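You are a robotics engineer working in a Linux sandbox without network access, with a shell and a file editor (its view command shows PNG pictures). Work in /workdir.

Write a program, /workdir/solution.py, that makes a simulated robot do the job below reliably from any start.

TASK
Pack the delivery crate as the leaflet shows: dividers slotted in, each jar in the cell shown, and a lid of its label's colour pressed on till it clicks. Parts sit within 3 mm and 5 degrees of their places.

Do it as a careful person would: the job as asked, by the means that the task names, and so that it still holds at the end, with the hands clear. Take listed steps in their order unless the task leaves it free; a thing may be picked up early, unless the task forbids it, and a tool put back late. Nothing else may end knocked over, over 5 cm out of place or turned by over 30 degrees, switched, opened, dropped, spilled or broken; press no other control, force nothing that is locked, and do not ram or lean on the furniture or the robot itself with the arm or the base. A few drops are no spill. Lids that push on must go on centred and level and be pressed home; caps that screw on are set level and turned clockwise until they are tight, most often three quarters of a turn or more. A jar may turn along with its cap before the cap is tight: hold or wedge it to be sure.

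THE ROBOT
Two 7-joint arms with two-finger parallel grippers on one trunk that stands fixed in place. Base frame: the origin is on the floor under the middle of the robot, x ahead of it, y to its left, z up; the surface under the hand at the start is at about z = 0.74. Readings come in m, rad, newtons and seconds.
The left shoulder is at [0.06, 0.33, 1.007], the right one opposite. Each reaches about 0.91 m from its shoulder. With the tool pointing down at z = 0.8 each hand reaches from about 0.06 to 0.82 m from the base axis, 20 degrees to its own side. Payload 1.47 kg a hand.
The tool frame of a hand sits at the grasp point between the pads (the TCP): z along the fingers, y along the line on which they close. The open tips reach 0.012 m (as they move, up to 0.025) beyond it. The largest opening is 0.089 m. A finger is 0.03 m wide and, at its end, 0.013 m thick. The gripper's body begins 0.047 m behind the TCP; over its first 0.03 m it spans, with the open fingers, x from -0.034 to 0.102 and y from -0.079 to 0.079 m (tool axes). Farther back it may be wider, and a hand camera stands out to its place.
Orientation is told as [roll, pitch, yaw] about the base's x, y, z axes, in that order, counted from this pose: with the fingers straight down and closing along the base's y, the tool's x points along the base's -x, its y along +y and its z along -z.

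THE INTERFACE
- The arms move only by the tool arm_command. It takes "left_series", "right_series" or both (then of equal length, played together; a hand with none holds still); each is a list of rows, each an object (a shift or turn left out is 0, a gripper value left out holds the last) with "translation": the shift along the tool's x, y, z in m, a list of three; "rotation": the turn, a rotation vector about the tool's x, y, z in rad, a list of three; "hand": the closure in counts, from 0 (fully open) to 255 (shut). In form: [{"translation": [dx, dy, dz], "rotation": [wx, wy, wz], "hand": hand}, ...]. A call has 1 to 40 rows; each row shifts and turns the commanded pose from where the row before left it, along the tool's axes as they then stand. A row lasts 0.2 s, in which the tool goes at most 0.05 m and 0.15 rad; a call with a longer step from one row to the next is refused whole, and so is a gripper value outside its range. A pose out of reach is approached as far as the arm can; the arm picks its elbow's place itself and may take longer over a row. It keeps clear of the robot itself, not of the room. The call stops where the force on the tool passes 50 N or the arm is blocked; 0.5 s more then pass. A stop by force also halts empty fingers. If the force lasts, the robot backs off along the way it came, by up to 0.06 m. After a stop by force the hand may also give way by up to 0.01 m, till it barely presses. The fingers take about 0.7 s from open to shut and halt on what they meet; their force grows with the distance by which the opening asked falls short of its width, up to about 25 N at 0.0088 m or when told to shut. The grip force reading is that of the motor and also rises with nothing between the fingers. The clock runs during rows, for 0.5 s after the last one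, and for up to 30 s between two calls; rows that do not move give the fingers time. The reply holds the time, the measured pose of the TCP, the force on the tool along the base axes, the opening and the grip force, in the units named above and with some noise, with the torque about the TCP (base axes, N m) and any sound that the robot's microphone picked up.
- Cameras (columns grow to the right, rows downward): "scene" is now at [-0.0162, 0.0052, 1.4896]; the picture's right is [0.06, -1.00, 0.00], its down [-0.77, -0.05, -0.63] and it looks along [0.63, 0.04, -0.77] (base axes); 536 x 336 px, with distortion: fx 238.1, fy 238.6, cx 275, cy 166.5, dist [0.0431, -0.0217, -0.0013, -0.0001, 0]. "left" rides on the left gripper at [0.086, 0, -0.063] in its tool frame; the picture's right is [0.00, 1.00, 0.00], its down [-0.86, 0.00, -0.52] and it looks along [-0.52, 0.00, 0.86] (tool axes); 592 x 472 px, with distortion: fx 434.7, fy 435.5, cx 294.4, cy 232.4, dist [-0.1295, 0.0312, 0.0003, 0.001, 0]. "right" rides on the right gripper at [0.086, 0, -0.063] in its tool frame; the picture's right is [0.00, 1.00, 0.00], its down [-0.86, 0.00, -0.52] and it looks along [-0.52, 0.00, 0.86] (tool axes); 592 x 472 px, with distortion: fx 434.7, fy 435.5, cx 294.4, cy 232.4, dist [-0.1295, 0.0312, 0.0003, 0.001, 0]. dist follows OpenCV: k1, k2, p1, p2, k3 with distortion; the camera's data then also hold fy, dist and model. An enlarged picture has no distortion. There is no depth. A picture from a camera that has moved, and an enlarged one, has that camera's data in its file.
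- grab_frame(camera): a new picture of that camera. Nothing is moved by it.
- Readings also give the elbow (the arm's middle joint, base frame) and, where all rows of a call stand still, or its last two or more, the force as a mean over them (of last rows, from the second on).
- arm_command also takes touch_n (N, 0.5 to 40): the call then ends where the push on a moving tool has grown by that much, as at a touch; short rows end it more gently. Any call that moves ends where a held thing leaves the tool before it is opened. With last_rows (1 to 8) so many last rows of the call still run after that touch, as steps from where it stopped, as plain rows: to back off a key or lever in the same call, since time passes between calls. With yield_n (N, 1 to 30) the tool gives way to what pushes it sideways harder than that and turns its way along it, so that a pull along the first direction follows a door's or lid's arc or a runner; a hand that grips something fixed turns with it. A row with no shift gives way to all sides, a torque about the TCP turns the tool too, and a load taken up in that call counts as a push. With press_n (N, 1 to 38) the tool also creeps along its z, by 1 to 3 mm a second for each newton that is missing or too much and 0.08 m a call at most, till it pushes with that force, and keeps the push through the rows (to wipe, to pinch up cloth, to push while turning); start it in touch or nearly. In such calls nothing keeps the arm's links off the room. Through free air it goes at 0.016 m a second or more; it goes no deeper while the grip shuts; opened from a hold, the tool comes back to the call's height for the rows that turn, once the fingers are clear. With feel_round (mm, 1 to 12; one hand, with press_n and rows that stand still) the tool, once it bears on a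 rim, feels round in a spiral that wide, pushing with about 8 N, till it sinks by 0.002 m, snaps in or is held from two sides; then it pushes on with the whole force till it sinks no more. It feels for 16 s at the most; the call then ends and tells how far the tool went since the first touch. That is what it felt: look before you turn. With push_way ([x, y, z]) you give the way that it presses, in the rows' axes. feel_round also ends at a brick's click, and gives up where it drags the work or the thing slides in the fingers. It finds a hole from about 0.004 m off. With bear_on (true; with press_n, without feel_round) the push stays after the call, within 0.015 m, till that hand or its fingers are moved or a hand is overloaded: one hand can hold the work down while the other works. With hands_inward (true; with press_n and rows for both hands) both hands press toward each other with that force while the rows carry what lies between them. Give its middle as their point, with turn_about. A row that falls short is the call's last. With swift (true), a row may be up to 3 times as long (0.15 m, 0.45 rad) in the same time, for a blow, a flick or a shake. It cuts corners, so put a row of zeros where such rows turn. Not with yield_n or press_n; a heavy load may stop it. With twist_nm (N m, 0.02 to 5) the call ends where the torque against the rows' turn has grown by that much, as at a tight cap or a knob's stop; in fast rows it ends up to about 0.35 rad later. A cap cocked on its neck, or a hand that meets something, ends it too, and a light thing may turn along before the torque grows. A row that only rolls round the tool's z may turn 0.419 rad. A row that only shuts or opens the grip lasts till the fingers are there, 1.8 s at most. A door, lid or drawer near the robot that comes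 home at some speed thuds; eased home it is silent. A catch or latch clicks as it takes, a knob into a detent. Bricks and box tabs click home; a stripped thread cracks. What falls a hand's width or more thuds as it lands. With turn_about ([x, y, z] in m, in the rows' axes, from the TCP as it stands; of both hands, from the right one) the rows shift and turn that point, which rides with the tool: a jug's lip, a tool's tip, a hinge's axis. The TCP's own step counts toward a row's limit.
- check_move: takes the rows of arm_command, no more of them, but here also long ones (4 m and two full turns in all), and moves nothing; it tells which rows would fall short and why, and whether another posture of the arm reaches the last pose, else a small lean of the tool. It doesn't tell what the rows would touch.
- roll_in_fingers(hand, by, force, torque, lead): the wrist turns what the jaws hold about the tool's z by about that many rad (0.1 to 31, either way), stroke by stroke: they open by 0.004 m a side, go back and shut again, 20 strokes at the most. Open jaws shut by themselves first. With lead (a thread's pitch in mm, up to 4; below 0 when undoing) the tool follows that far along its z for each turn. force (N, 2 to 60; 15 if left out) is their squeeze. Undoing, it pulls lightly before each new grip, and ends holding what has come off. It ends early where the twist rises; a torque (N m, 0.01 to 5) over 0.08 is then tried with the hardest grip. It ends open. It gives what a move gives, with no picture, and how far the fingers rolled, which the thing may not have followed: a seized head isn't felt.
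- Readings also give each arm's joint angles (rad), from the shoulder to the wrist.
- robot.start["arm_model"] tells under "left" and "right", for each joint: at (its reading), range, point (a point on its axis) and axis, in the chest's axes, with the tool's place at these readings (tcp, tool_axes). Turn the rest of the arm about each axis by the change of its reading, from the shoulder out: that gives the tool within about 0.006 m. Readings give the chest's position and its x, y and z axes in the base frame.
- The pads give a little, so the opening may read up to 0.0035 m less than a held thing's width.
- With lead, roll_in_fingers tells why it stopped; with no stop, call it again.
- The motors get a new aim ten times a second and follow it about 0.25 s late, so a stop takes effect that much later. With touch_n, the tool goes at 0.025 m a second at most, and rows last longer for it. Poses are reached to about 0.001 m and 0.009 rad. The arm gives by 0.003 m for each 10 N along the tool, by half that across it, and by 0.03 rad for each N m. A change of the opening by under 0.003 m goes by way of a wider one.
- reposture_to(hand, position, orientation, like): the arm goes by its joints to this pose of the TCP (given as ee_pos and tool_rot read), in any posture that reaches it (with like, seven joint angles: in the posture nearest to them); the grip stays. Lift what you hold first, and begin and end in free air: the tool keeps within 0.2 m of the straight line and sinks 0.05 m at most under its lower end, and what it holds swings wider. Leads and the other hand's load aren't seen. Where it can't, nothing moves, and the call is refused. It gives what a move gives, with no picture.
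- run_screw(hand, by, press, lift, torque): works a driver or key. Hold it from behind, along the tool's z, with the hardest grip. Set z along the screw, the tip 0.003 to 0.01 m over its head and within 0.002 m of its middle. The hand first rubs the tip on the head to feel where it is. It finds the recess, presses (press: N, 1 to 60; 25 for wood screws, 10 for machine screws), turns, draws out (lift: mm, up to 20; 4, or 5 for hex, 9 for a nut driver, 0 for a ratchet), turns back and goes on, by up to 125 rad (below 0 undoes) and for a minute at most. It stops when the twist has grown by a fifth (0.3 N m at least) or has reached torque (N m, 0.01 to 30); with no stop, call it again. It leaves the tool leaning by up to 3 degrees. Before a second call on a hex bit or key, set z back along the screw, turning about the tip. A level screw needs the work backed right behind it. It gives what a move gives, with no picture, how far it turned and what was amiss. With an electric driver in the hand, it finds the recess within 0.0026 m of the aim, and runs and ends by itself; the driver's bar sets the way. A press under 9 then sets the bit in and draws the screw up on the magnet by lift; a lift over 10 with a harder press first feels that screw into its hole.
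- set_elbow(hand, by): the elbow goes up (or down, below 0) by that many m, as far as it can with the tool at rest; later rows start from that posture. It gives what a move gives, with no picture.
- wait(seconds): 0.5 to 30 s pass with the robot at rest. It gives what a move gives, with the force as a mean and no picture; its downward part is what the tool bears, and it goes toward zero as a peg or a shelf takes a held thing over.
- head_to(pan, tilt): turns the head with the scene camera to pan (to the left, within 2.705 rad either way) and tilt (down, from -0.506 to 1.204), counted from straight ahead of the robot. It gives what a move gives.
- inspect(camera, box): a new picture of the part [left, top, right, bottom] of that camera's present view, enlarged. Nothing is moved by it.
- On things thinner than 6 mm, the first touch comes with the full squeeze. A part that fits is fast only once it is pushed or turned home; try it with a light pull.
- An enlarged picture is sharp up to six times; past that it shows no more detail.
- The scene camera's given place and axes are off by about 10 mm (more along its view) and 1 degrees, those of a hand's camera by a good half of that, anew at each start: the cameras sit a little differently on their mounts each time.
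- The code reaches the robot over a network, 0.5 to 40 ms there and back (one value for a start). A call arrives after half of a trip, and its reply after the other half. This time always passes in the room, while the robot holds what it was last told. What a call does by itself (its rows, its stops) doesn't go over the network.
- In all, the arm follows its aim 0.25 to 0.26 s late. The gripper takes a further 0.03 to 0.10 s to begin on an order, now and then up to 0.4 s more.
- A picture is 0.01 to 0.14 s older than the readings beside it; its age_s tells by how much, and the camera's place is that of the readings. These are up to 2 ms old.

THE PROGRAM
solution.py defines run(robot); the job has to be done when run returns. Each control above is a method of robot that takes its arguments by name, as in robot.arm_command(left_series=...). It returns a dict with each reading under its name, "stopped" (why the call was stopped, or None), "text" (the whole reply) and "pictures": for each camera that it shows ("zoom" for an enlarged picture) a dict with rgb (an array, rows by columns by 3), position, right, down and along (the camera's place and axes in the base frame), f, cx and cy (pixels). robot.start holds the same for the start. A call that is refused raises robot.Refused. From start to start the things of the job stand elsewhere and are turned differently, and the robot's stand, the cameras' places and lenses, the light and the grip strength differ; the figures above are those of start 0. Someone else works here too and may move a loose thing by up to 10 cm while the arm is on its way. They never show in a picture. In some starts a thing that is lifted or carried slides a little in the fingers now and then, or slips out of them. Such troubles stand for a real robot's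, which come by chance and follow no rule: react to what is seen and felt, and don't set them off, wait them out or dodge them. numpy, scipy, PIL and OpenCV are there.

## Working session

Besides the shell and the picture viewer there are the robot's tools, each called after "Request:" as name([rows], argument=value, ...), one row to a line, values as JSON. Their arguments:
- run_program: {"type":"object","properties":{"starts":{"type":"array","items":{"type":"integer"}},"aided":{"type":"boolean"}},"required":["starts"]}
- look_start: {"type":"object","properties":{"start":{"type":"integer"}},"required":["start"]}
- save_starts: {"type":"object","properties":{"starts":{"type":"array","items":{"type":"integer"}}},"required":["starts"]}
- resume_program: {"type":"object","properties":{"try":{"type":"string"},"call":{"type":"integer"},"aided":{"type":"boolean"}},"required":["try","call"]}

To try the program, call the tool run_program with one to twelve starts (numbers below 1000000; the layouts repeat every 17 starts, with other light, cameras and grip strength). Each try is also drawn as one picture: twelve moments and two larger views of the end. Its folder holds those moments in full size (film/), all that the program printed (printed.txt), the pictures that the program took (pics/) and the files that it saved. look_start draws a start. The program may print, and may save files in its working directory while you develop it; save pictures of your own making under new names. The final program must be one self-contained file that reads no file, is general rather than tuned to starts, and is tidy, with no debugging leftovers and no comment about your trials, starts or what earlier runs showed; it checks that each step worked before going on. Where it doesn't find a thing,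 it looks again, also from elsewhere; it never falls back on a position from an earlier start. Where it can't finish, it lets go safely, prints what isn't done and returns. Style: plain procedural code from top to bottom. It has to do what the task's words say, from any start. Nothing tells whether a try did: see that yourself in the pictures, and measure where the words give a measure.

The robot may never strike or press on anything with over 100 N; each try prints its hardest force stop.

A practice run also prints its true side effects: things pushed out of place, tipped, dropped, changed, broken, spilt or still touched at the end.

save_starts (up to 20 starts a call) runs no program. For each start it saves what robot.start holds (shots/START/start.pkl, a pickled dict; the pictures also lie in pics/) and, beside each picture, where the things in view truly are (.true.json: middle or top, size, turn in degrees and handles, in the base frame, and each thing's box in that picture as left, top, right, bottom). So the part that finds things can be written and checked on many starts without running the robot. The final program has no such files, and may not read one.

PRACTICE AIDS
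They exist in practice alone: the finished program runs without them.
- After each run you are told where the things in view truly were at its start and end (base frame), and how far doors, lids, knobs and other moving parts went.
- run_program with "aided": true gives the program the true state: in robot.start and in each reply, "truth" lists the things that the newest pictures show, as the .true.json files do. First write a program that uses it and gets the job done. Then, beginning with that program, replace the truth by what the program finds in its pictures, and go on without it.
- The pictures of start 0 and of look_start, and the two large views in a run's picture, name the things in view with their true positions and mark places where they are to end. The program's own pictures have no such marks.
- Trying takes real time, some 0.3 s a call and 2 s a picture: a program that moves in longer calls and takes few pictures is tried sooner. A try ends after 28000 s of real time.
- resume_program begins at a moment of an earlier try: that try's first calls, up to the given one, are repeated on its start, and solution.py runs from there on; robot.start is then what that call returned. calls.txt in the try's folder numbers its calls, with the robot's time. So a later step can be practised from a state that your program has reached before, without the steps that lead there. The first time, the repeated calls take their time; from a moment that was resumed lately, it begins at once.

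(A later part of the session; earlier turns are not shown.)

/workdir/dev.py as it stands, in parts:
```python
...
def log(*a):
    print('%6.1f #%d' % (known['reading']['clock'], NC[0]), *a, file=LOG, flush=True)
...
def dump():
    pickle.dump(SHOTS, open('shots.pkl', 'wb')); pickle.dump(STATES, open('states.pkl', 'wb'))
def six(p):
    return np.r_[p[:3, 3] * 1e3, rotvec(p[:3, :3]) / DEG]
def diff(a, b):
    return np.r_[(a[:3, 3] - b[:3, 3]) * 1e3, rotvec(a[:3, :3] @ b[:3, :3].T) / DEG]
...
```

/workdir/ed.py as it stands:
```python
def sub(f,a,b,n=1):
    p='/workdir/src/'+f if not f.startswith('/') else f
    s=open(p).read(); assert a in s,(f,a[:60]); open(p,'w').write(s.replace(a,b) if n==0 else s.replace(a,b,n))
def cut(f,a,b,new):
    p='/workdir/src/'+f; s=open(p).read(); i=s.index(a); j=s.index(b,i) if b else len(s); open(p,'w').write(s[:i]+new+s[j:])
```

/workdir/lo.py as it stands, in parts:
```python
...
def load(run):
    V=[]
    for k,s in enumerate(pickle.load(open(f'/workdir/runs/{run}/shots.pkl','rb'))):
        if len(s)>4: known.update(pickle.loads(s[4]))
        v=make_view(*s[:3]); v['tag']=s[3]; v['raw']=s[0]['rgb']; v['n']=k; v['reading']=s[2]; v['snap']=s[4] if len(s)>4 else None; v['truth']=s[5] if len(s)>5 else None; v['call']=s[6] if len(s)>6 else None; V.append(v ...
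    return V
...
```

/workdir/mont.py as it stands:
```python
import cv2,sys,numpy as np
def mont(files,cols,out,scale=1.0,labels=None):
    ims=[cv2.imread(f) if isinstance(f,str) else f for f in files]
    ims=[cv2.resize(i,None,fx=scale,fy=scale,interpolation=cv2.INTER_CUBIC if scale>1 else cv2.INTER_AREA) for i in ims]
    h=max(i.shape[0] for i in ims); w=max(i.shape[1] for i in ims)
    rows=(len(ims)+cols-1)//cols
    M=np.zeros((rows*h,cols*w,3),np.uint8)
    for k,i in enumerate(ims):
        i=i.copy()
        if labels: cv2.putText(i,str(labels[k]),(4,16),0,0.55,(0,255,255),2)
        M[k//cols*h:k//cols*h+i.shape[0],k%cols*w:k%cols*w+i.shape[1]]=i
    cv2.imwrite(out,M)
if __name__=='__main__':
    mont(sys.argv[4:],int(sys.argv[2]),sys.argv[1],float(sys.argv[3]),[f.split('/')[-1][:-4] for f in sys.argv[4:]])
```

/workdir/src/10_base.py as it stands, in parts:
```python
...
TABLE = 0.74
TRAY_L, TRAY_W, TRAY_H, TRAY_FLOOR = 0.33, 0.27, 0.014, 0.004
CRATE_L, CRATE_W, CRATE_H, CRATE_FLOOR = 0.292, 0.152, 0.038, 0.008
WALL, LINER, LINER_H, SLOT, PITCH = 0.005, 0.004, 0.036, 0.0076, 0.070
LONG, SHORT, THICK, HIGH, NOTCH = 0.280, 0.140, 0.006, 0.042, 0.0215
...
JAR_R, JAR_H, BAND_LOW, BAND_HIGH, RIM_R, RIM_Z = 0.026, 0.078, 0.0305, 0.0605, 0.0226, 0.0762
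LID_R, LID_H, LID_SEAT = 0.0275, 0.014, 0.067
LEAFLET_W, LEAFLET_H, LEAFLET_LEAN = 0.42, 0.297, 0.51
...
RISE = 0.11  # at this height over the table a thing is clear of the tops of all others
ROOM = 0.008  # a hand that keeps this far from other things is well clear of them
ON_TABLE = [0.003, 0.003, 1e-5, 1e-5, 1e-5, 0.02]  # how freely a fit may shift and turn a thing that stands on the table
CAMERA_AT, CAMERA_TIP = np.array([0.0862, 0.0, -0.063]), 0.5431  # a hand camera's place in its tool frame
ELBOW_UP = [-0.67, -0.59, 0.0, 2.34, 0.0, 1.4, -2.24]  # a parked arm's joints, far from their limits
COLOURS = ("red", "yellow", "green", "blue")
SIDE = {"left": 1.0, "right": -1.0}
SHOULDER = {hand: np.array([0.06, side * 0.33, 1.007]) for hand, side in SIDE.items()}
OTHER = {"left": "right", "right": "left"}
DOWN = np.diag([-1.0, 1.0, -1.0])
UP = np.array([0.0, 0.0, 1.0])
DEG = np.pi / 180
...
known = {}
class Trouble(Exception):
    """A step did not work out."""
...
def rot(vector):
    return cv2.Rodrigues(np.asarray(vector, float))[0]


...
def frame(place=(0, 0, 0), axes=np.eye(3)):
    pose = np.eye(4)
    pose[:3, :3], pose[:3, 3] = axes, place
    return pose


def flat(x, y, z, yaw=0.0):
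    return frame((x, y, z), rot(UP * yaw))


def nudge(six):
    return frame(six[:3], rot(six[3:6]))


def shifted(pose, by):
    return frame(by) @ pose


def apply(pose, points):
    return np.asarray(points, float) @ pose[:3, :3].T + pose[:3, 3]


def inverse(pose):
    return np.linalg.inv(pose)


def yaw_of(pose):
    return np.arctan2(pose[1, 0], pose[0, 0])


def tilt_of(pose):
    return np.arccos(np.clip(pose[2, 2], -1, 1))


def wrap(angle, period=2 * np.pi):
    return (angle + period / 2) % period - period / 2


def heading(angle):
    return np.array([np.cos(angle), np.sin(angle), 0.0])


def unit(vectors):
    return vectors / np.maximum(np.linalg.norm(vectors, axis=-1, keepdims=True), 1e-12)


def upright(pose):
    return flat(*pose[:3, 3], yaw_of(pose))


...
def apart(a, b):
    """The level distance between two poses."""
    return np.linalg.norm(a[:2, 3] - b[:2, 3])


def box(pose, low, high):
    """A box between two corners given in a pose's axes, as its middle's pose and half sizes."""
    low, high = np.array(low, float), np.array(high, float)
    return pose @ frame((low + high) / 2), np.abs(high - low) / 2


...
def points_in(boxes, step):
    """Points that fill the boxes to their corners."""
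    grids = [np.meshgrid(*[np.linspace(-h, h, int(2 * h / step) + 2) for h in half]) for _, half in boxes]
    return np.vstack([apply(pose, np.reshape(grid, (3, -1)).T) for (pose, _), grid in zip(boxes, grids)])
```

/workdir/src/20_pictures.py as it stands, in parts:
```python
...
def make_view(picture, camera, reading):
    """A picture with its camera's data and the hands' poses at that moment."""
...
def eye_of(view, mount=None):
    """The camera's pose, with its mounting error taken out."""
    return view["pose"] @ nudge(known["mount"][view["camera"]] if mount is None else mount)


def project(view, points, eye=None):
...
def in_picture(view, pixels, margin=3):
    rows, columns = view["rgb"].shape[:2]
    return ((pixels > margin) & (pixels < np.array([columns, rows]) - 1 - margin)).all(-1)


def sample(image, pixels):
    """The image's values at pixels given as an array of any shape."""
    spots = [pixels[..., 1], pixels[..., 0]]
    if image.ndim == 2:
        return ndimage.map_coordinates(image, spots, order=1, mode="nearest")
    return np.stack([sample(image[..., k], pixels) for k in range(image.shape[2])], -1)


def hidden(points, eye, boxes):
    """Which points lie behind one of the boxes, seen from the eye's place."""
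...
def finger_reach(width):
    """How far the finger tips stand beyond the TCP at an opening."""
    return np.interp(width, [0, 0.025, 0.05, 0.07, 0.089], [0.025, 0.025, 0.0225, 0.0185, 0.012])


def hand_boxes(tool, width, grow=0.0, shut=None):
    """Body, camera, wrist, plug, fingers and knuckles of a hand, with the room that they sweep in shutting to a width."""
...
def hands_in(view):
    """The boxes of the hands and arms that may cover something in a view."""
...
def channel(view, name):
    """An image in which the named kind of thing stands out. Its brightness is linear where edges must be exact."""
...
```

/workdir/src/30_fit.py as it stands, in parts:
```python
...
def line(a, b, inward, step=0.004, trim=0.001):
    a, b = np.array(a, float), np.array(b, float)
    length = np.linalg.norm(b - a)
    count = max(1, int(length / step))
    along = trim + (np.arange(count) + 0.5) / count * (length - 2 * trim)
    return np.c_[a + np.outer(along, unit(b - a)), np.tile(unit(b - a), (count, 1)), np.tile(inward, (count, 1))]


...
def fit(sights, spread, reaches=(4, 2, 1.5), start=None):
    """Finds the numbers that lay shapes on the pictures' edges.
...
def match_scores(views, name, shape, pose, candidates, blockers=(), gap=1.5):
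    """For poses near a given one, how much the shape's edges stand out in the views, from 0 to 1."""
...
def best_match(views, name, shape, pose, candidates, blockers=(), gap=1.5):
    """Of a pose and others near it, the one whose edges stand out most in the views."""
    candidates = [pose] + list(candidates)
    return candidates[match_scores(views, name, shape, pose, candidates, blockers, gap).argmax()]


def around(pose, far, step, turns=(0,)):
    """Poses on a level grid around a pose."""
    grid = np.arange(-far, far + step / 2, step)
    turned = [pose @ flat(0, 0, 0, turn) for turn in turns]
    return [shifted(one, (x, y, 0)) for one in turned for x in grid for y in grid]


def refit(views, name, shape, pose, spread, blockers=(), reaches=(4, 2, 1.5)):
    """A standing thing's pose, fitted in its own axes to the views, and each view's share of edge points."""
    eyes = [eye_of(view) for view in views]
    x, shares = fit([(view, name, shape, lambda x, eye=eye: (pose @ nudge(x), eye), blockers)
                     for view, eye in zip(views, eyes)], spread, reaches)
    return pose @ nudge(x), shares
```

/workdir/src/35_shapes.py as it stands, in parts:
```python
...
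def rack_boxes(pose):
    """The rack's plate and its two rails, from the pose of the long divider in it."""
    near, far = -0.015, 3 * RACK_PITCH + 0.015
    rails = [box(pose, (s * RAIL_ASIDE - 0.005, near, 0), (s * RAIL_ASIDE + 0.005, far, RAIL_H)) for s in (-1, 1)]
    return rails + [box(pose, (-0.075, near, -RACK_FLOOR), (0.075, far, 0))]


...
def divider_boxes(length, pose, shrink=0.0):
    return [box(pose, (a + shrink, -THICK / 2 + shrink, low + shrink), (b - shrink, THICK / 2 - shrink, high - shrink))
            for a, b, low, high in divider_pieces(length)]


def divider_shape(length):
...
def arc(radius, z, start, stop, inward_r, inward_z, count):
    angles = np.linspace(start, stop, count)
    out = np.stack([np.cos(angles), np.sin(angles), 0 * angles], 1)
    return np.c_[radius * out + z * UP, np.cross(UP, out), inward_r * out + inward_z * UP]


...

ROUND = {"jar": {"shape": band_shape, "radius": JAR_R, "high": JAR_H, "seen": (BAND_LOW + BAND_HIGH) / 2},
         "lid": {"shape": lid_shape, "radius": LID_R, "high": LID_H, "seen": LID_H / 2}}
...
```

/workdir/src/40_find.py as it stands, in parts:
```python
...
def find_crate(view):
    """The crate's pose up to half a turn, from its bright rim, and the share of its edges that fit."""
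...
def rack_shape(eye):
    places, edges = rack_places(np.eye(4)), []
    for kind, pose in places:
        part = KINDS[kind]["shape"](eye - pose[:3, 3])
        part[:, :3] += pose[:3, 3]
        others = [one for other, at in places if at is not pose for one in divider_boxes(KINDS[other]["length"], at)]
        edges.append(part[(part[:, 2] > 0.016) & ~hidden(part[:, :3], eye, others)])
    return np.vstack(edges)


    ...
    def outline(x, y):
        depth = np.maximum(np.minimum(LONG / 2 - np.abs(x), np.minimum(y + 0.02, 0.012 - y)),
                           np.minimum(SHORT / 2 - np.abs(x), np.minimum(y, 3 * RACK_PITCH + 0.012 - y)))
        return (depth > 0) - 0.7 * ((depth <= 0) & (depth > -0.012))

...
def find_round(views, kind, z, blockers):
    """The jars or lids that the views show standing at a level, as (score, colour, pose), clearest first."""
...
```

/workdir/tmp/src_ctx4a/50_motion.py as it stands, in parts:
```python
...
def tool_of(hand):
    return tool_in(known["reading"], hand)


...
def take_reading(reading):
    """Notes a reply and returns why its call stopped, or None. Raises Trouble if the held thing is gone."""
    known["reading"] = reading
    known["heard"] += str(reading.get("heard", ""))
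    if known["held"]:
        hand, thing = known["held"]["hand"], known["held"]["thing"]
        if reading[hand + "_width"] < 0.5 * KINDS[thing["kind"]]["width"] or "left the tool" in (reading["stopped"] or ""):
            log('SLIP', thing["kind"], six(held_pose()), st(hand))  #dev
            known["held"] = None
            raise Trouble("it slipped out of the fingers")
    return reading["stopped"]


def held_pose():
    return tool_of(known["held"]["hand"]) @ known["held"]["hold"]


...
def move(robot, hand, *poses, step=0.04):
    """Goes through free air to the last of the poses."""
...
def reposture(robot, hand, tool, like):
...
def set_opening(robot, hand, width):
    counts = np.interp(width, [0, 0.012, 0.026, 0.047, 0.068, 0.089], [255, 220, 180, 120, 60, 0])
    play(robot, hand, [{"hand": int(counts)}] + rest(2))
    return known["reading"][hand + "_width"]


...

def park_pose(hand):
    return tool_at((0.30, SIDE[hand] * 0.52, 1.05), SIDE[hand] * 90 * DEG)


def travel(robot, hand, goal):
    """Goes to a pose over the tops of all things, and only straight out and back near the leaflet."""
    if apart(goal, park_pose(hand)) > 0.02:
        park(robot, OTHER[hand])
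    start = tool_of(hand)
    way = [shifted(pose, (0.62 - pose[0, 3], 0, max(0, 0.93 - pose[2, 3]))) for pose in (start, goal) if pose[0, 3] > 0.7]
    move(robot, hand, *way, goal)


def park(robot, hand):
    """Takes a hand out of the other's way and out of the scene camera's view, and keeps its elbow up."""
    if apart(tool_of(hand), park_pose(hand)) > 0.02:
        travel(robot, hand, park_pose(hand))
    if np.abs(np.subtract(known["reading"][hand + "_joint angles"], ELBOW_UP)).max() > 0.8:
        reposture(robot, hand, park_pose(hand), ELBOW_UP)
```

```bash
cd /workdir && cat > src/45_plan.py <<'E'
# ---------------------------------------------------------------- choosing poses for the hands

def rim_points(length, width, z, corner=0.0):
    corners = [(-length / 2, -width / 2, z), (length / 2, -width / 2, z), (length / 2, width / 2, z), (-length / 2, width / 2, z)]
    points = np.vstack([line(a, b, UP, 0.005, 0)[:, :3] for a, b in zip(corners, corners[1:] + corners)])
    inner = np.array([length / 2 - corner, width / 2 - corner, z])
    core = np.clip(points, -inner, inner)
    return core + corner * unit(points - core)


def round_points(radius, high):
    rings = [(radius, z) for z in np.linspace(0, high, int(high / 0.012) + 2)] + [(radius / 2, 0), (radius / 2, high)]
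    return np.vstack([arc(r, z, 0, 2 * np.pi, 0, 0, int(1200 * r))[:, :3] for r, z in rings])


def divider_kind(length, tips):
    boxes = functools.partial(divider_boxes, length)
    return {"boxes": boxes, "points": points_in(boxes(np.eye(4)), 0.009), "shape": divider_shape(length),
            "size": (length, THICK, HIGH), "tips": tips, "lean": 45}


def round_kind(radius, high, shape, tips, lean):
    return {"boxes": functools.partial(round_boxes, radius, high), "points": round_points(radius, high), "shape": shape,
            "size": (2 * radius, 2 * radius, high), "tips": tips, "lean": lean}


# For each kind of thing: the boxes that may hide what is behind it, and points on it that the hands keep clear of.
# For the parts also: their shape in pictures, their size, the height of the finger tips above their foot,
# and how far the hand may lean while putting them in place.
KINDS = {
    "long divider": divider_kind(LONG, 0.016),
    "short divider": divider_kind(SHORT, 0.018),
    "jar": round_kind(JAR_R, JAR_H, band_shape, 0.048, 25),
    "lid": round_kind(LID_R, LID_H, lid_shape, 0.002, 35),
    "crate": {"boxes": crate_boxes,
              "points": np.vstack([rim_points(CRATE_L - inset, CRATE_W - inset, z)
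                                   for inset in (0, 2 * (WALL + LINER)) for z in (CRATE_H / 2, CRATE_H)])},
    "tray": {"boxes": lambda pose: [],
             "points": np.vstack([rim_points(TRAY_L - inset, TRAY_W - inset, TRAY_H, 0.015) for inset in (0, 0.012)])},
    "rack": {"boxes": lambda pose: [], "points": points_in(rack_boxes(np.eye(4)), 0.011)},
    "leaflet": {"boxes": leaflet_boxes, "points": points_in(leaflet_boxes(np.eye(4)), 0.012)},
}


def obstacles(near, skip):
    """Points on the known things round a pose, and where the fingers have met something."""
    points = [apply(thing["pose"], KINDS[thing["kind"]]["points"]) for thing in known["things"] if thing is not skip]
    points = np.vstack(points + known["felt"])
    return points[np.linalg.norm(points[:, :2] - near[:2, 3], axis=1) < 0.35]


def clearance(tool, points, width, shut=None):
    """How far a hand stays from the nearest of the points, up to ROOM; below zero if it meets them or the table."""
    near, least = apply(inverse(tool), points), ROOM
    near = near[(np.abs(near[:, :2]) < 0.115).all(1)]
    for k, (pose, half) in enumerate(hand_boxes(np.eye(4), width, shut=shut)):
        if apply(tool, pose[:3, 3])[2] - np.abs(tool[2, :3]) @ half < TABLE + (ROOM if k < 4 else -0.002):
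            return -1.0
        beyond = np.abs(near - pose[:3, 3]) - half
        least = np.min(np.linalg.norm(beyond.clip(0), axis=1) + beyond.max(1).clip(None, 0), initial=least)
    return least


def tool_at(place, yaw, lean=0.0):
    """A tool pose. Its camera lies opposite to the yaw's heading; a lean tips the fingers towards the camera."""
    return frame(place, rot(UP * yaw) @ DOWN @ rot((0, lean, 0)))


def tip_and_yaw(hand, tool):
    """A tool's turn, split into the tipping of its axis and the yaw that the wrist has wound up."""
    axis = np.cross(-UP, tool[:3, 2])
    tip = unit(axis) * tipping(tool)
    middle = SIDE[hand] * 160 * DEG
    return tip, middle + wrap(yaw_of(rot(-tip) @ tool[:3, :3] @ DOWN) - middle)


def tipping(tool):
    """The angle between a tool's axis and straight down."""
    return np.pi - tilt_of(tool)


def stretch(hand, tool):
    """How far the arm's wrist is from its shoulder with the tool at a pose."""
    way = apply(tool, (0, 0, -0.247)) - SHOULDER[hand]
    along = way @ tool[:3, 2]
    return np.hypot(along, np.sqrt(way @ way - along ** 2) - 0.076)


def best_tool(hand, options, thing, width, shut=None, rise=RISE, yaw=None):
    """Of (cost, tool) options, the one that is cheap, clear of other things and in reach, also when raised.

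    Returns its merit and the tool; the tool is None if no option will do.
    """
    points, best = obstacles(options[0][1], thing), (-np.inf, None)
    for cost, tool in options:
        wound = tip_and_yaw(hand, tool)[1]
        reach = max(stretch(hand, shifted(tool, UP * up)) for up in (0, rise))
        cost += 0.003 * reach + 0.0004 * abs(wound - (SIDE[hand] * 135 * DEG if yaw is None else yaw))
        if ROOM - cost > best[0] and 0.25 < reach < 0.638 and abs(SIDE[hand] * wound - 160 * DEG) < 135 * DEG:
            room = clearance(tool, points, width, shut)
            if room > 0.001 and room - cost > best[0]:
                best = (room - cost, tool)
    return best


def to_take(width):
    """The fingers' opening for going round a thing of this width."""
    return max(width + 0.012, 0.022)


def to_leave(width):
    """The fingers' opening for drawing off it."""
    return max(width + 0.009, 0.016)


def turns_of(kind):
    """The turns about its own z that leave a part as it is."""
    return np.arange(0, 360, 7.5 if kind in ROUND else 180) * DEG


def stance(kind, pose):
    """How a part lies: "standing", "upside down" or "lying", a frame under it whose z points up through it, and
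    its size along that frame's axes."""
    length, thick, high = KINDS[kind]["size"]
    pose = upright(pose) if tilt_of(pose) < 6 * DEG else pose
    rising = pose[2, :3]
    if abs(rising[2]) > (np.cos(50 * DEG) if kind in ROUND else abs(rising[1])):
        name, x, z, size = "standing" if rising[2] > 0 else "upside down", (1, 0, 0), UP * np.sign(rising[2]), (length, thick, high)
    elif kind in ROUND:
        name, x, z, size = "lying", UP, unit(rising * (1, 1, 0)), (high, thick, length)
    else:
        name, x, z, size = "lying", (1, 0, 0), unit(rising * (0, 1, 0)), (length, high, thick)
    return name, pose @ frame(UP * high / 2 - z * size[2] / 2, np.c_[x, np.cross(z, x), z]), size


def grasps(kind, pose, lean):
    """The (cost, tool) options that would grip a part at a pose.

    A part that does not stand is taken near an end, which leaves room for the other hand.
    """
    name, base, (length, width, high) = stance(kind, pose)
    tips = 0.001 + high / 10 if name == "lying" else KINDS[kind]["tips"]
    end, options = max(length / 2 - 0.023, 0), []
    for turn in (0, np.pi) if name == "lying" else turns_of(kind):
        if kind in DIVIDERS and name != "standing":
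            places = [(-end, 0, 0), (end, 0, 0)]
        elif name == "lying":
            places = [(-end, 0, 0)]
        else:
            places = [heading(turn) * (0.033 if kind == "short divider" else -min(0.008, 0.025 * np.sin(lean)))]
        for place in places:
            tool = base @ tool_at(place + UP * (tips + 0.015 * np.sin(lean)), turn, lean) @ frame(-UP * finger_reach(width))
            options.append((0.008 * tipping(tool), tool))
    return options


def choose_grasp(thing, goal=None):
    """The merit, hand and tool pose of the best grasp with which the thing can also be put at the goal."""
    kind, best = thing["kind"], (-np.inf, None, None)
    name, _, (_, width, _) = stance(kind, thing["pose"])
    if goal is not None and name != "standing":
        return best
    for lean in np.arange(0, 61 if goal is None else KINDS[kind]["lean"] + 1, 5) * DEG:
        taking = grasps(kind, thing["pose"], lean)
        for hand in SIDE:
            merit, tool = best_tool(hand, taking, thing, to_take(width), width)
            if goal is not None and merit + ROOM > best[0]:
                merit += best_tool(hand, grasps(kind, goal, lean), thing, to_leave(width), width, goal_rise(goal))[0]
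            elif goal is not None:
                continue
            if merit > best[0]:
                best = (merit, hand, tool)
    return best


def goal_rise(goal):
    """How far above a goal the thing for it is carried."""
    return max(TABLE + RISE - goal[2, 3], 0.04)


def choose_placing(goal):
    """The tool pose that sets the held thing at a goal, turned as suits the hand; None if there is none."""
    hand, thing, hold, width = (known["held"][key] for key in ("hand", "thing", "hold", "width"))
    options = [(0, goal @ flat(0, 0, 0, turn) @ inverse(hold)) for turn in turns_of(thing["kind"])]
    if tipping(options[0][1]) > 70 * DEG:
        return None
    return best_tool(hand, options, thing, to_leave(width), width, goal_rise(goal), tip_and_yaw(hand, tool_of(hand))[1])[1]


def choose_meeting():
    """The poses at which the holding hand offers its part in the air and the other hand takes it as if it stood."""
    giver, thing, hold, width = (known["held"][key] for key in ("hand", "thing", "hold", "width"))
    kind, standing = thing["kind"], frame(UP * 2 * TABLE)
    giving, middle = standing @ inverse(hold), standing @ frame(UP * KINDS[kind]["size"][2] / 2)
    points = points_in(hand_boxes(giving, to_take(width), shut=width), 0.008)
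    across, best = KINDS[kind]["size"][1], (-np.inf, None, None)
    for lean in (0, 10 * DEG, 20 * DEG):
        for cost, taking in grasps(kind, standing, lean)[::3 if kind in ROUND else 1]:
            room = clearance(taking, points, to_take(across) + 0.006, across)
            # The hands come from their own sides, and the pair may be rolled about the line between them.
            between = unit(giving[:3, 2] - taking[:3, 2]) * -SIDE[giver]
            aside = unit(np.cross(between, (0.6, 0.7, 0.4)))
            facing = inverse(frame(middle[:3, 3], np.c_[aside, between, np.cross(aside, between)]))
            for roll in np.arange(0, 360 if room > 0.002 else 0, 15) * DEG:
                tools = [frame(MEETING, rot((0, roll, 0))) @ facing @ tool for tool in (giving, taking)]
                merit = room - cost + sum(best_tool(hand, [(0.01 * tipping(tool), tool)], thing, width, rise=0)[0]
                                          for hand, tool in zip((giver, OTHER[giver]), tools))
                if merit > best[0]:
                    best = (merit, *tools)
    return best[1:]


def viewpoint(hand, target, yaw, lean, distance):
    """A tool pose whose camera has the target in the part of its picture that the fingers leave free."""
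    tool = tool_at((0, 0, 0), SIDE[hand] * yaw * DEG, lean * DEG)
    return shifted(tool, target - apply(tool, CAMERA_AT + distance * np.array([-np.sin(24 * DEG), 0, np.cos(24 * DEG)])))


def choose_viewpoint(hand, thing, yaw):
    """A tool pose from which the hand's camera sees a thing aslant, with as little as may be in the way."""
    target = thing["pose"][:3, 3] + UP * (ROUND[thing["kind"]]["seen"] if thing["kind"] in ROUND else HIGH)
    blockers, options = solids(thing["pose"], thing), []
    for turn, (lean, distance, cost) in itertools.product(range(30, 300, 15), ((-12, 0.25, 0), (0, 0.25, 0.002), (62, 0.31, 0.004))):
        tool = viewpoint(hand, target, turn, lean, distance)
        eye = apply(tool, CAMERA_AT)
        near = target + [JAR_R * heading(np.arctan2(*(eye - target)[1::-1]) + aside) - UP * 0.005 for aside in (-0.9, 0, 0.9)]
        options.append((cost + 0.006 * hidden(near, eye, blockers).mean(), tool))
    return best_tool(hand, options, None, WIDE_OPEN, rise=0, yaw=yaw)[1]


E
cat > /tmp/e1.py <<'E'
import sys; sys.path.insert(0,'/workdir')
from ed import *
sub('10_base.py','CAMERA_AT, CAMERA_TIP','WIDE_OPEN = 0.089\nMEETING = (0.52, 0.0, 0.95)  # where the hands pass a part to each other\nCAMERA_AT, CAMERA_TIP')
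sub('10_base.py','SIDE = {','DIVIDERS = ("long divider", "short divider")\nSIDE = {')
cut('35_shapes.py','ROUND = {',None,'''def hollow_shape(_):
    """The inner edge of a lid's skirt, which shows when the lid lies upside down."""
    return arc(LID_R - 0.0035, 0, 0, 2 * np.pi, 1, 0, 48)


def round_boxes(radius, high, pose):
    """A jar or lid as boxes that together come close to its round outline."""
    return [box(pose @ flat(0, 0, 0, k * np.pi / 4), (-radius, -0.414 * radius, 0), (radius, 0.414 * radius, high))
            for k in range(4)]


def leaflet_boxes(pose):
    return [box(pose, (-LEAFLET_W / 2, -0.006, 0), (LEAFLET_W / 2, 0, LEAFLET_H))]


# For the round parts: the shape of what is coloured on them, and the height of its middle.
ROUND = {"lid": {"shape": lid_shape, "seen": LID_H / 2}, "jar": {"shape": band_shape, "seen": (BAND_LOW + BAND_HIGH) / 2}}


''')
sub('40_find.py','for one in divider_boxes(KINDS[other]["length"], at)]','for one in KINDS[other]["boxes"](at)]')
sub('50_motion.py','0.5 * KINDS[thing["kind"]]["width"] or','0.5 * known["held"]["width"] or')
sub('50_motion.py','''            known["held"] = None
''','''            thing.update(pose=flat(*held_pose()[:2, 3], TABLE), astray=True)
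            known["held"] = None
''')
cut('50_motion.py','def park_pose',None,'''def park_pose(hand):
    """A place out of the other hand's way and out of the scene camera's view; with a load, over the table."""
    return tool_at((0.47, SIDE[hand] * 0.43, 0.93) if holds(hand) else (0.30, SIDE[hand] * 0.52, 1.05), SIDE[hand] * 90 * DEG)


def travel(robot, hand, goal):
    """Goes to a pose over the tops of all things, and only straight out and back near the leaflet."""
    if apart(goal, park_pose(hand)) > 0.02:
        park(robot, OTHER[hand])
    start = tool_of(hand)
    way = [shifted(pose, (0.62 - pose[0, 3], 0, max(0, 0.93 - pose[2, 3]))) for pose in (start, goal) if pose[0, 3] > 0.7]
    move(robot, hand, *way, goal)


def park(robot, *hands):
    """Takes hands to their parking places. An empty one also gets its elbow up again."""
    for hand in hands:
        pose = frame(park_pose(hand)[:3, 3], (tool_of(hand) if holds(hand) else park_pose(hand))[:3, :3])
        if apart(tool_of(hand), pose) > 0.02:
            travel(robot, hand, pose)
        if not holds(hand) and np.abs(np.subtract(known["reading"][hand + "_joint angles"], ELBOW_UP)).max() > 0.8:
            reposture(robot, hand, pose, ELBOW_UP)


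''')
sub('50_motion.py','def held_pose():','''def holds(hand):
    return known["held"] is not None and known["held"]["hand"] == hand


def held_pose():''')
sub('50_motion.py','[0, 0.012, 0.026, 0.047, 0.068, 0.089]','[0, 0.012, 0.026, 0.047, 0.068, WIDE_OPEN]')
E
python3 /tmp/e1.py
cat > src/60_track.py <<'E'
# ---------------------------------------------------------------- keeping track of things
# A thing is a dict with its kind and pose, its colour if it has one, and its place in the crate once it is packed.
# A part that has fallen or is not where it was is marked as astray.

def things_of(*kinds):
    return [thing for thing in known["things"] if thing["kind"] in kinds]


def loose(kind, colour=None):
    return [thing for thing in things_of(kind) if thing.get("colour") == colour and "place" not in thing]


def is_held(thing):
    return known["held"] is not None and known["held"]["thing"] is thing


def boxes_of(thing):
    return [] if thing.get("astray") else KINDS[thing["kind"]]["boxes"](held_pose() if is_held(thing) else thing["pose"])


def solids(near, skip=None):
    """The boxes of the known things round a pose, which may hide what is there."""
    return [one for thing in known["things"] if thing is not skip and (near is None or is_held(thing) or apart(thing["pose"], near) < 0.2)
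            for one in boxes_of(thing)]


def move_crate(pose):
    """Notes the crate's new pose; what is packed goes with it."""
    change = pose @ inverse(known["crate"]["pose"])
    for thing in known["things"]:
        if thing is known["crate"] or "place" in thing:
            thing["pose"] = change @ thing["pose"]


def refit_crate(views):
    """Follows a small shift of the crate; the views must show it about where it was."""
    crate = known["crate"]
    blockers = solids(crate["pose"], crate)
    start = best_match(views, "wood", crate_shape, crate["pose"], around(crate["pose"], 0.012, 0.002), blockers)
    pose, shares = refit(views, "wood", crate_shape, start, ON_TABLE, blockers, (6, 4, 2, 1.5))
    log('  crate', diff(pose, crate["pose"])[[0, 1, 5]], np.array(shares))  #dev
    if max(shares) < 0.55:
        raise Trouble("the crate is not where it was")
    move_crate(pose)


def seek_crate(view):
    """Finds the crate again, wherever it has been moved."""
    try:
        refit_crate([view])
    except Trouble:
        pose, before = find_crate(view)[0], known["crate"]["pose"]
        move_crate(pose @ flat(0, 0, 0, 0 if pose[:3, 0] @ before[:3, 0] > 0 else np.pi))
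        log('  CRATE NOW', six(known["crate"]["pose"]))  #dev
        refit_crate([view])


def refit_trays(views):
    """Measures the trays' rims more finely where the views show enough of them."""
    for tray in things_of("tray"):
        pose, shares = refit(views, "glass", tray_shape, tray["pose"], ON_TABLE, solids(None), (8, 4, 2, 1.5))
        if max(shares) > 0.5:
            log('  tray', diff(pose, tray["pose"])[[0, 1, 5]], np.array(shares))  #dev
            tray["pose"] = pose


def refit_thing(views, thing, search=0.012):
    """Measures a standing part; the views must show it about where it was."""
    kind, pose, packed = thing["kind"], thing["pose"], "place" in thing
    name, shape, blockers = thing.get("colour", "any"), KINDS[kind]["shape"], solids(pose, thing)
    if kind in ROUND:
        if packed and kind == "jar":
            # In the crate's shade the shiny label loses its colour.
            name, shape = "glass", jar_shape
        tilt = 0.05 if kind == "lid" and not packed else 1e-4
        spread = [0.004, 0.004, 1e-4 if packed else 0.002, tilt, tilt, 1e-4]
        pose = best_match(views, name, shape, pose, around(pose, search, search / 14), blockers, 1.2 if name == "glass" else 2.5)
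    else:
        spread = [0.002, 0.002, 0.0002, 0.003, 0.004 if packed else 0.001, 0.01]
    pose, shares = refit(views, name, shape, pose, spread, blockers, (2, 1.5, 1.5) if name == "glass" else (6, 4, 2, 1.5))
    log('  thing', kind, diff(pose, thing["pose"]), np.array(shares), 'z %.1f' % (pose[2, 3] * 1e3))  #dev
    if max(shares) < (0.3 if kind == "jar" else 0.5 if kind == "lid" or views[0]["camera"] in SIDE else 0.72):
        raise Trouble(f"the {kind} is not where it was")
    thing["pose"] = pose


def refit_held(views):
    """Measures how the held thing sits in the fingers, between which it may have slid or swung."""
    held = known["held"]
    thing, tool = held["thing"], tool_of(held["hand"])
    pose, pads = tool @ held["hold"], tool @ frame(UP * 0.012)
    name, shape, blockers = thing.get("colour", "any"), KINDS[thing["kind"]]["shape"], solids(pose, thing)
    spread = [0.003, 0.0003, 0.003, 0.002, 0.03, 0.003]
    best = refit(views, name, shape, pose, spread, blockers, (8, 4, 2, 1.5), pads)
    if min(best[1]) < 0.7:
        steps = np.arange(-0.014, 0.0141, 0.001)
        slid = [pads @ frame((x, 0, z), rot((0, turn, 0))) @ inverse(pads) @ pose
                for x in steps for z in steps for turn in np.arange(-20, 21, 2) * DEG]
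        other = refit(views, name, shape, best_match(views, name, shape, pose, slid, blockers, 2.0), spread, blockers, about=pads)
        log('  slid?', six(inverse(pose) @ other[0]), np.array(other[1]), 'against', np.array(best[1]))  #dev
        if np.mean(other[1]) > np.mean(best[1]) + 0.05:
            best = other
    log('  held', six(inverse(pose) @ best[0]), np.array(best[1]))  #dev
    if max(best[1]) < 0.3:
        raise Trouble(f"the {thing['kind']} cannot be made out in the fingers")
    held["hold"] = inverse(tool) @ best[0]


def misplacement(thing):
    """How far a packed thing is from its place, and by what angle it is tilted or turned."""
    miss = inverse(known["crate"]["pose"] @ thing["place"]) @ thing["pose"]
    turn = 0 if thing["kind"] in ROUND else abs(wrap(yaw_of(miss), np.pi))
    return np.linalg.norm(miss[:3, 3]), max(tilt_of(miss), turn)


def note_rack(view):
    """Follows the rack and the dividers that stand in it; one that does not is astray."""
    rack = things_of("rack")[0]
    waiting = [thing for kind in DIVIDERS for thing in loose(kind) if not thing.get("astray")]
    if waiting:
        first = waiting[0]
        shape, others = KINDS[first["kind"]]["shape"], solids(first["pose"], first)
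        if refit([view], "any", shape, first["pose"], ON_TABLE, others)[1][0] < 0.72:
            moves = [pose @ inverse(rack["pose"]) for pose in around(rack["pose"], 0.11, 0.002, np.arange(-6, 7, 3) * DEG)]
            scores = sum(match_scores([view], "any", KINDS[thing["kind"]]["shape"], thing["pose"], moves @ thing["pose"],
                                      solids(thing["pose"], thing), 1.0) for thing in waiting)
            log('  rack moved?', six(moves[scores.argmax()]), scores.max() / len(waiting))  #dev
            if len(waiting) > 1 and scores.max() > 0.5 * len(waiting):
                for thing in waiting + [rack]:
                    thing["pose"] = moves[scores.argmax()] @ thing["pose"]
    for thing in waiting:
        try:
            refit_thing([view], thing)
        except Trouble:
            thing["astray"] = True


def note_round(views):
    """Notes the loose jars and lids that the views show standing, in place of those known before."""
    before = [thing for thing in things_of(*ROUND) if "place" not in thing and not thing.get("astray")]
    known["things"] = [thing for thing in known["things"] if not any(thing is old for old in before)]
    crate = known["crate"]["pose"]
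    blockers = solids(None) + [box(crate, (-CRATE_L / 2, -CRATE_W / 2, 0), (CRATE_L / 2, CRATE_W / 2, CRATE_FLOOR + 0.002))]
    for kind, least in (("lid", 0.7), ("jar", 0.4)):
        found = [entry for entry in find_round(views, kind, TABLE + TRAY_FLOOR / 2, blockers) if entry[0] > least]
        # One that is where it was comes before one that is new.
        found.sort(key=lambda entry: not any(apart(entry[2], old["pose"]) < 0.012 for old in before))
        for score, colour, pose in found:
            same = [thing for thing in things_of(kind) if thing["colour"] == colour]
            log('  found', kind, colour, '%.2f' % score, six(pose)[:2], len(same))  #dev
            if len(same) < 2 and all(apart(pose, thing["pose"]) > 0.04 for thing in things_of(*ROUND) if not thing.get("astray")):
                known["things"].append({"kind": kind, "colour": colour, "pose": pose})


E
python3 - <<'E'
import sys; sys.path.insert(0,'/workdir')
from ed import *
cut('30_fit.py','def refit(',None,'''def refit(views, name, shape, pose, spread, blockers=(), reaches=(4, 2, 1.5), about=None):
    """A thing's pose fitted to the views, and each view's share of edge points.

    The spread is meant in the thing's own axes, or in those of the pose given as about.
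    """
    about = pose if about is None else about
    eyes, within = [eye_of(view) for view in views], inverse(about) @ pose
    x, shares = fit([(view, name, shape, lambda x, eye=eye: (about @ nudge(x) @ within, eye), blockers)
                     for view, eye in zip(views, eyes)], spread, reaches)
    return about @ nudge(x) @ within, shares


''')
E
```

```text
(no output)
```

```bash
cd /workdir && python3 - <<'E'
from lo import *
K=pickle.load(open('tmp/fallen.pkl','rb'))
ims=[];labs=[]
for run,calls,names in(('014_start39',(146,168,147),('board','red','yellow')),('014_start48',(535,557,567),('board','green','blue'))):
    for s in K[run]:
        if s[6] in calls:
            known.update(pickle.loads(s[4])); v=make_view(*s[:3])
            ims.append(s[0]['rgb'][...,::-1].copy()); labs.append(str(s[6]))
            for n in names:
                c=channel(v,n); c=c if n=='board' else c/0.4
                ims.append(cv2.applyColorMap((c.clip(0,1)*255).astype(np.uint8),cv2.COLORMAP_JET)); labs.append(n)
mont(ims,4,'tmp/a.png',0.7,labs)
E
```

```text
(no output)
```

View /workdir/tmp/a.png

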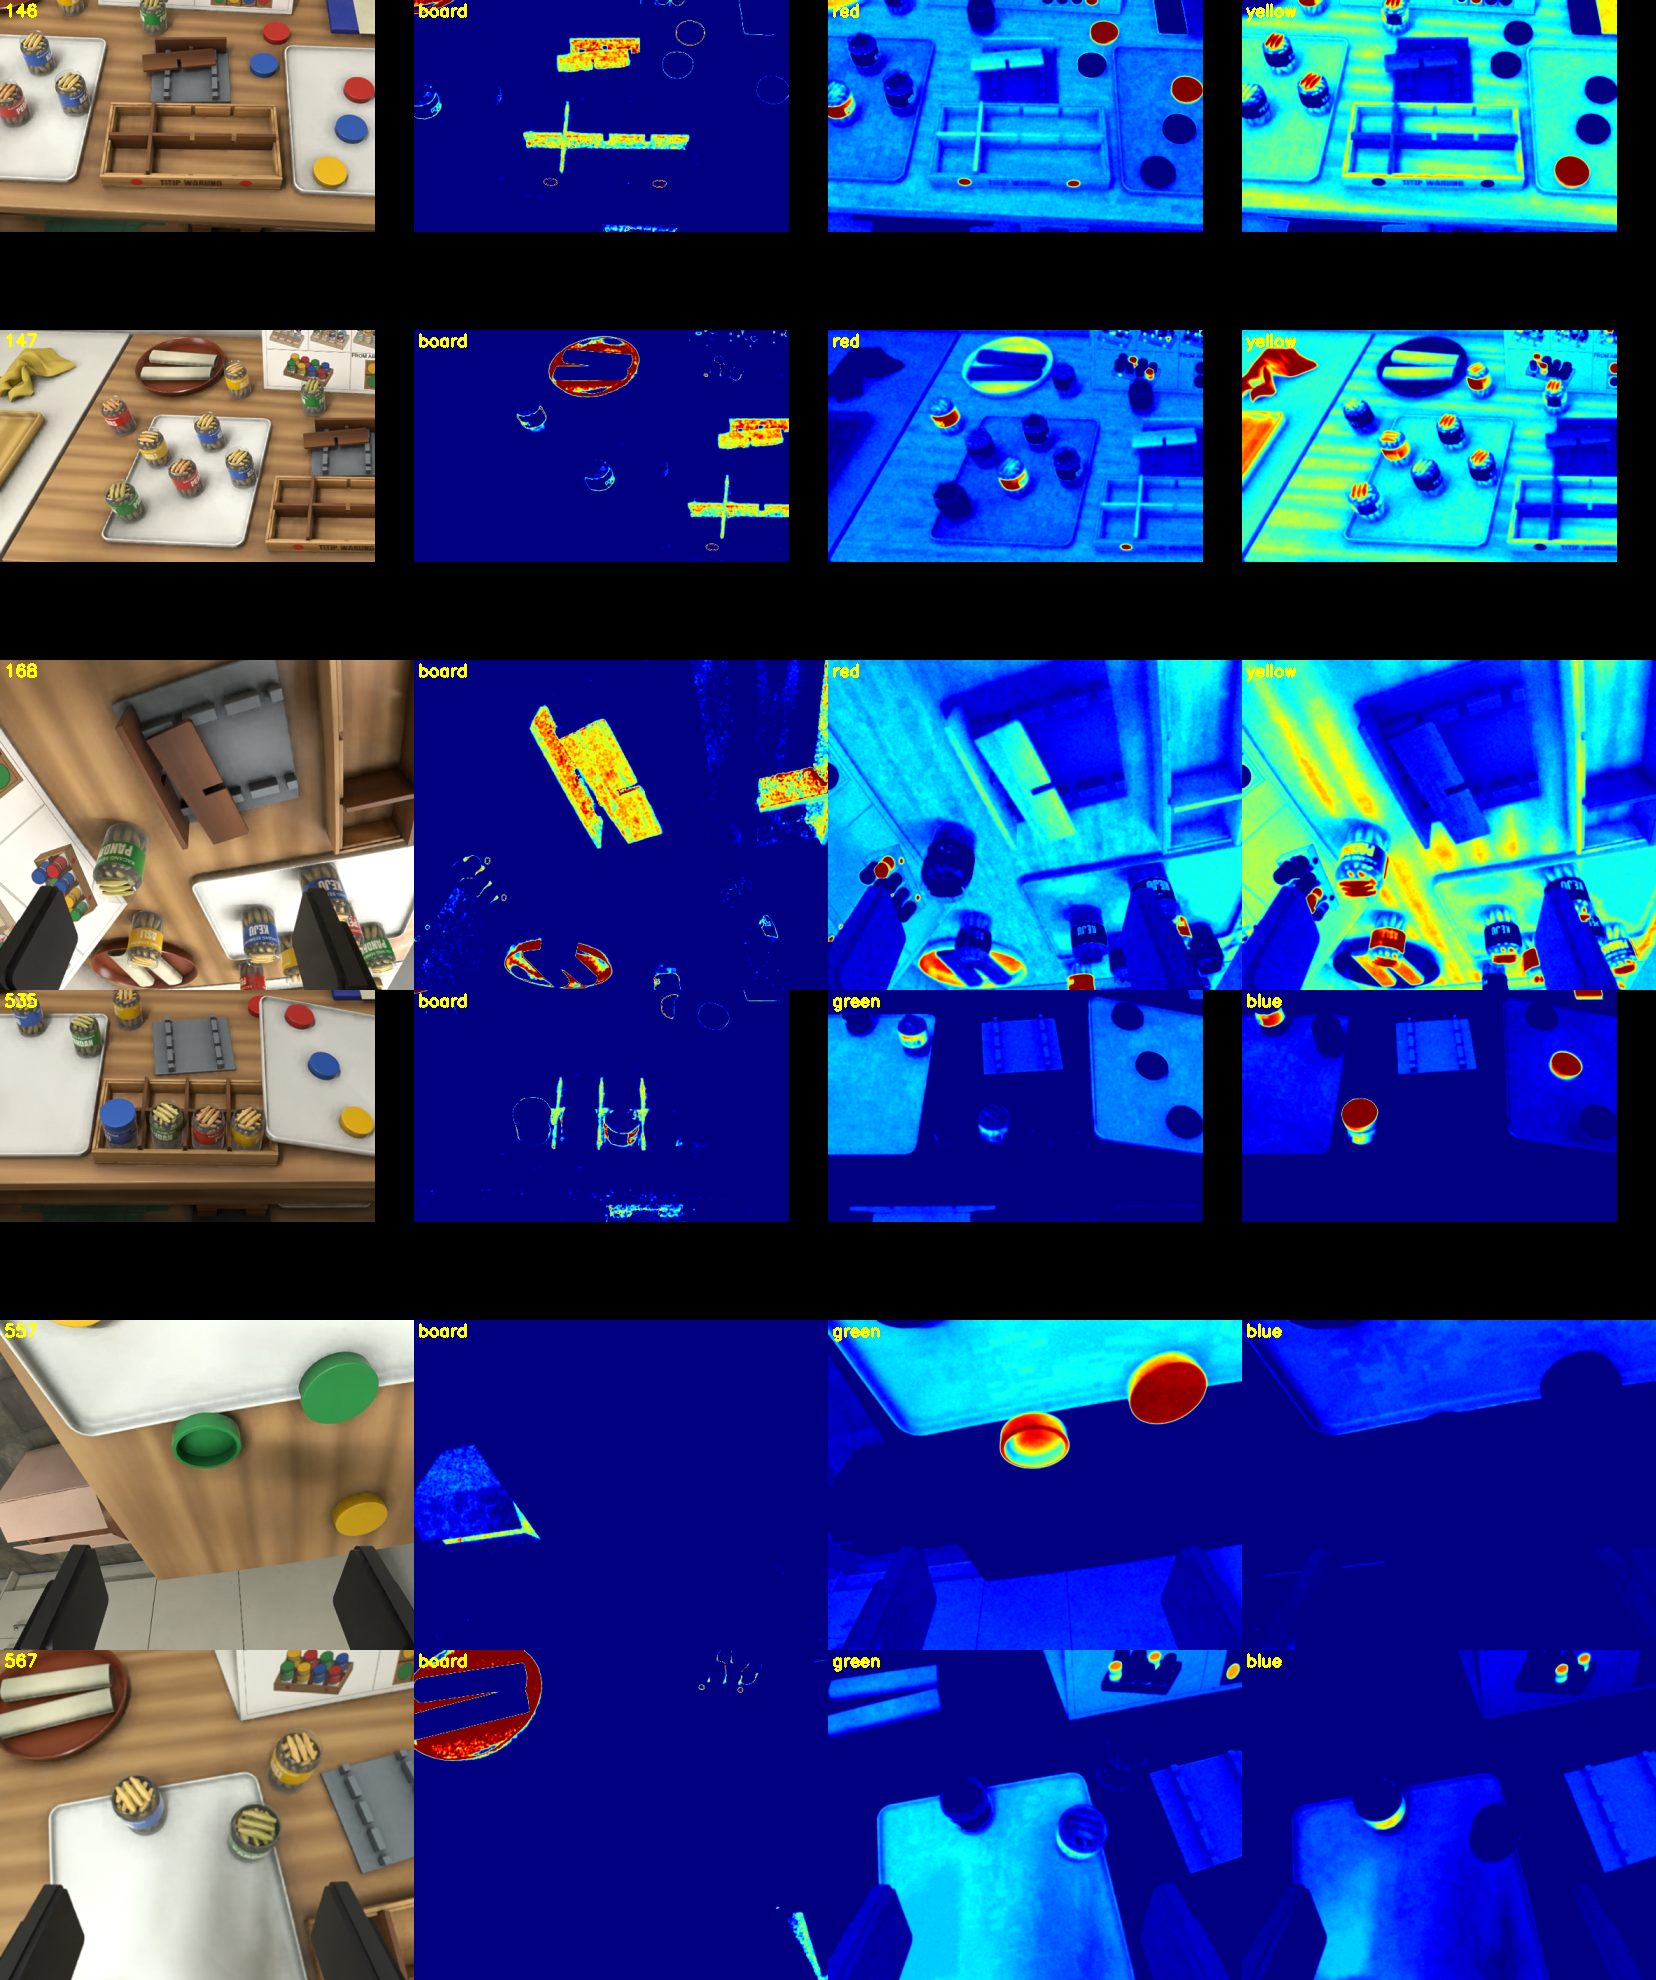

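```bash
cd /workdir && cat > t33.py <<'E'
from lo import *
import gc
if not os.path.exists('tmp/surv.pkl'):
    out={}
    for run in sorted(glob.glob('runs/01[34]_*')):
        S=pickle.load(open(run+'/shots.pkl','rb'))
        k=min(i for i,s in enumerate(S) if s[3]=='zs')
        out[run]=S[k-1:k+7]; del S; gc.collect()
    pickle.dump(out,open('tmp/surv.pkl','wb'))
def tint(v,name):
    r,g,b=np.moveaxis(np.sqrt(v['rgb']),-1,0)
    return {"red": r-g-0.8*np.abs(g-b),"yellow":np.minimum(g,r)-b-0.5*(r-g).clip(0),"green":g-np.maximum(r,b),"blue":b-np.maximum(r,g)}[name]/(r+g+b+0.08)
if __name__=='__main__':
  for run,S in pickle.load(open('tmp/surv.pkl','rb')).items():
    known.update(pickle.loads(S[-1][4])); V=[make_view(*s[:3]) for s in S[:-1]]
    out=[]
    for c in COLOURS:
        row=[]
        for kind in('lid','jar'):
            vals=[]
            for t in known['things']:
                if t['kind']==kind and t['colour']==c:
                    for v in V:
                        e=eye_of(v)[:3,3]; p=t['pose'][:3,3]; f=np.arctan2(*(e-p)[1::-1])
                        pts=np.array([p+UP*.014+.015*heading(a) for a in range(6)] if kind=='lid' else [p+UP*z+JAR_R*heading(f+a) for a in(-.8,-.4,0,.4,.8) for z in(.035,.045,.055)])
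                        px=project(v,pts); ok=in_picture(v,px)&~hidden(pts,e,hands_in(v))
                        if ok.all(): vals.append(np.median(sample(tint(v,c),px)))
            row.append('%.2f/%.2f'%tuple(np.percentile(vals,(15,60))) if vals else '-')
        bg=max(np.percentile(tint(v,c),80) for v in V)
        out.append('%s %s %s bg %.2f'%(c[0],*row,bg))
    print(run[5:],' | '.join(out))
E
python3 t33.py
```

```text
Traceback (most recent call last):
  File "/workdir/t33.py", line 7, in <module>
    k=min(i for i,s in enumerate(S) if s[3]=='zs')
ValueError: min() iterable argument is empty
```

```bash
cd /workdir && sed -i "s/k=min(i for i,s in enumerate(S) if s\[3\]=='zs')/k=min([i for i,s in enumerate(S) if s[3]=='zs'],default=None)\n        if k is None: continue/" t33.py && python3 t33.py
```

```text
013_start18 r 0.35/0.38 0.16/0.28 bg 0.02 | y 0.26/0.27 0.14/0.16 bg 0.07 | g 0.20/0.22 0.07/0.13 bg 0.01 | b 0.22/0.24 0.13/0.17 bg 0.01
013_start20 r 0.42/0.43 0.17/0.21 bg 0.04 | y 0.25/0.25 0.09/0.14 bg 0.06 | g 0.22/0.24 0.03/0.07 bg -0.01 | b 0.21/0.23 -0.03/0.08 bg -0.03
014_start34 r 0.40/0.41 0.10/0.18 bg 0.03 | y 0.25/0.27 0.11/0.15 bg 0.07 | g 0.24/0.25 0.03/0.12 bg -0.01 | b 0.22/0.22 0.10/0.14 bg -0.03
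014_start35 r 0.39/0.42 0.11/0.32 bg 0.03 | y 0.25/0.25 0.12/0.13 bg 0.06 | g 0.23/0.24 0.03/0.07 bg -0.02 | b 0.21/0.22 -0.03/0.13 bg -0.05
014_start36 r 0.38/0.41 0.10/0.17 bg 0.02 | y 0.25/0.26 0.10/0.14 bg 0.06 | g 0.22/0.22 0.04/0.06 bg 0.01 | b 0.23/0.24 0.05/0.08 bg -0.00
014_start38 r 0.38/0.40 0.06/0.20 bg 0.03 | y 0.24/0.25 0.17/0.24 bg 0.07 | g 0.23/0.24 0.03/0.13 bg 0.01 | b 0.21/0.21 0.09/0.13 bg -0.01
014_start39 r 0.39/0.41 0.12/0.27 bg 0.02 | y 0.26/0.27 0.14/0.14 bg 0.06 | g 0.21/0.24 0.05/0.11 bg 0.00 | b 0.22/0.23 0.05/0.09 bg -0.01
014_start48 r 0.41/0.43 0.07/0.14 bg 0.02 | y 0.26/0.27 0.11/0.18 bg 0.07 | g 0.24/0.24 0.07/0.12 bg 0.00 | b 0.23/0.24 0.05/0.14 bg -0.01
```

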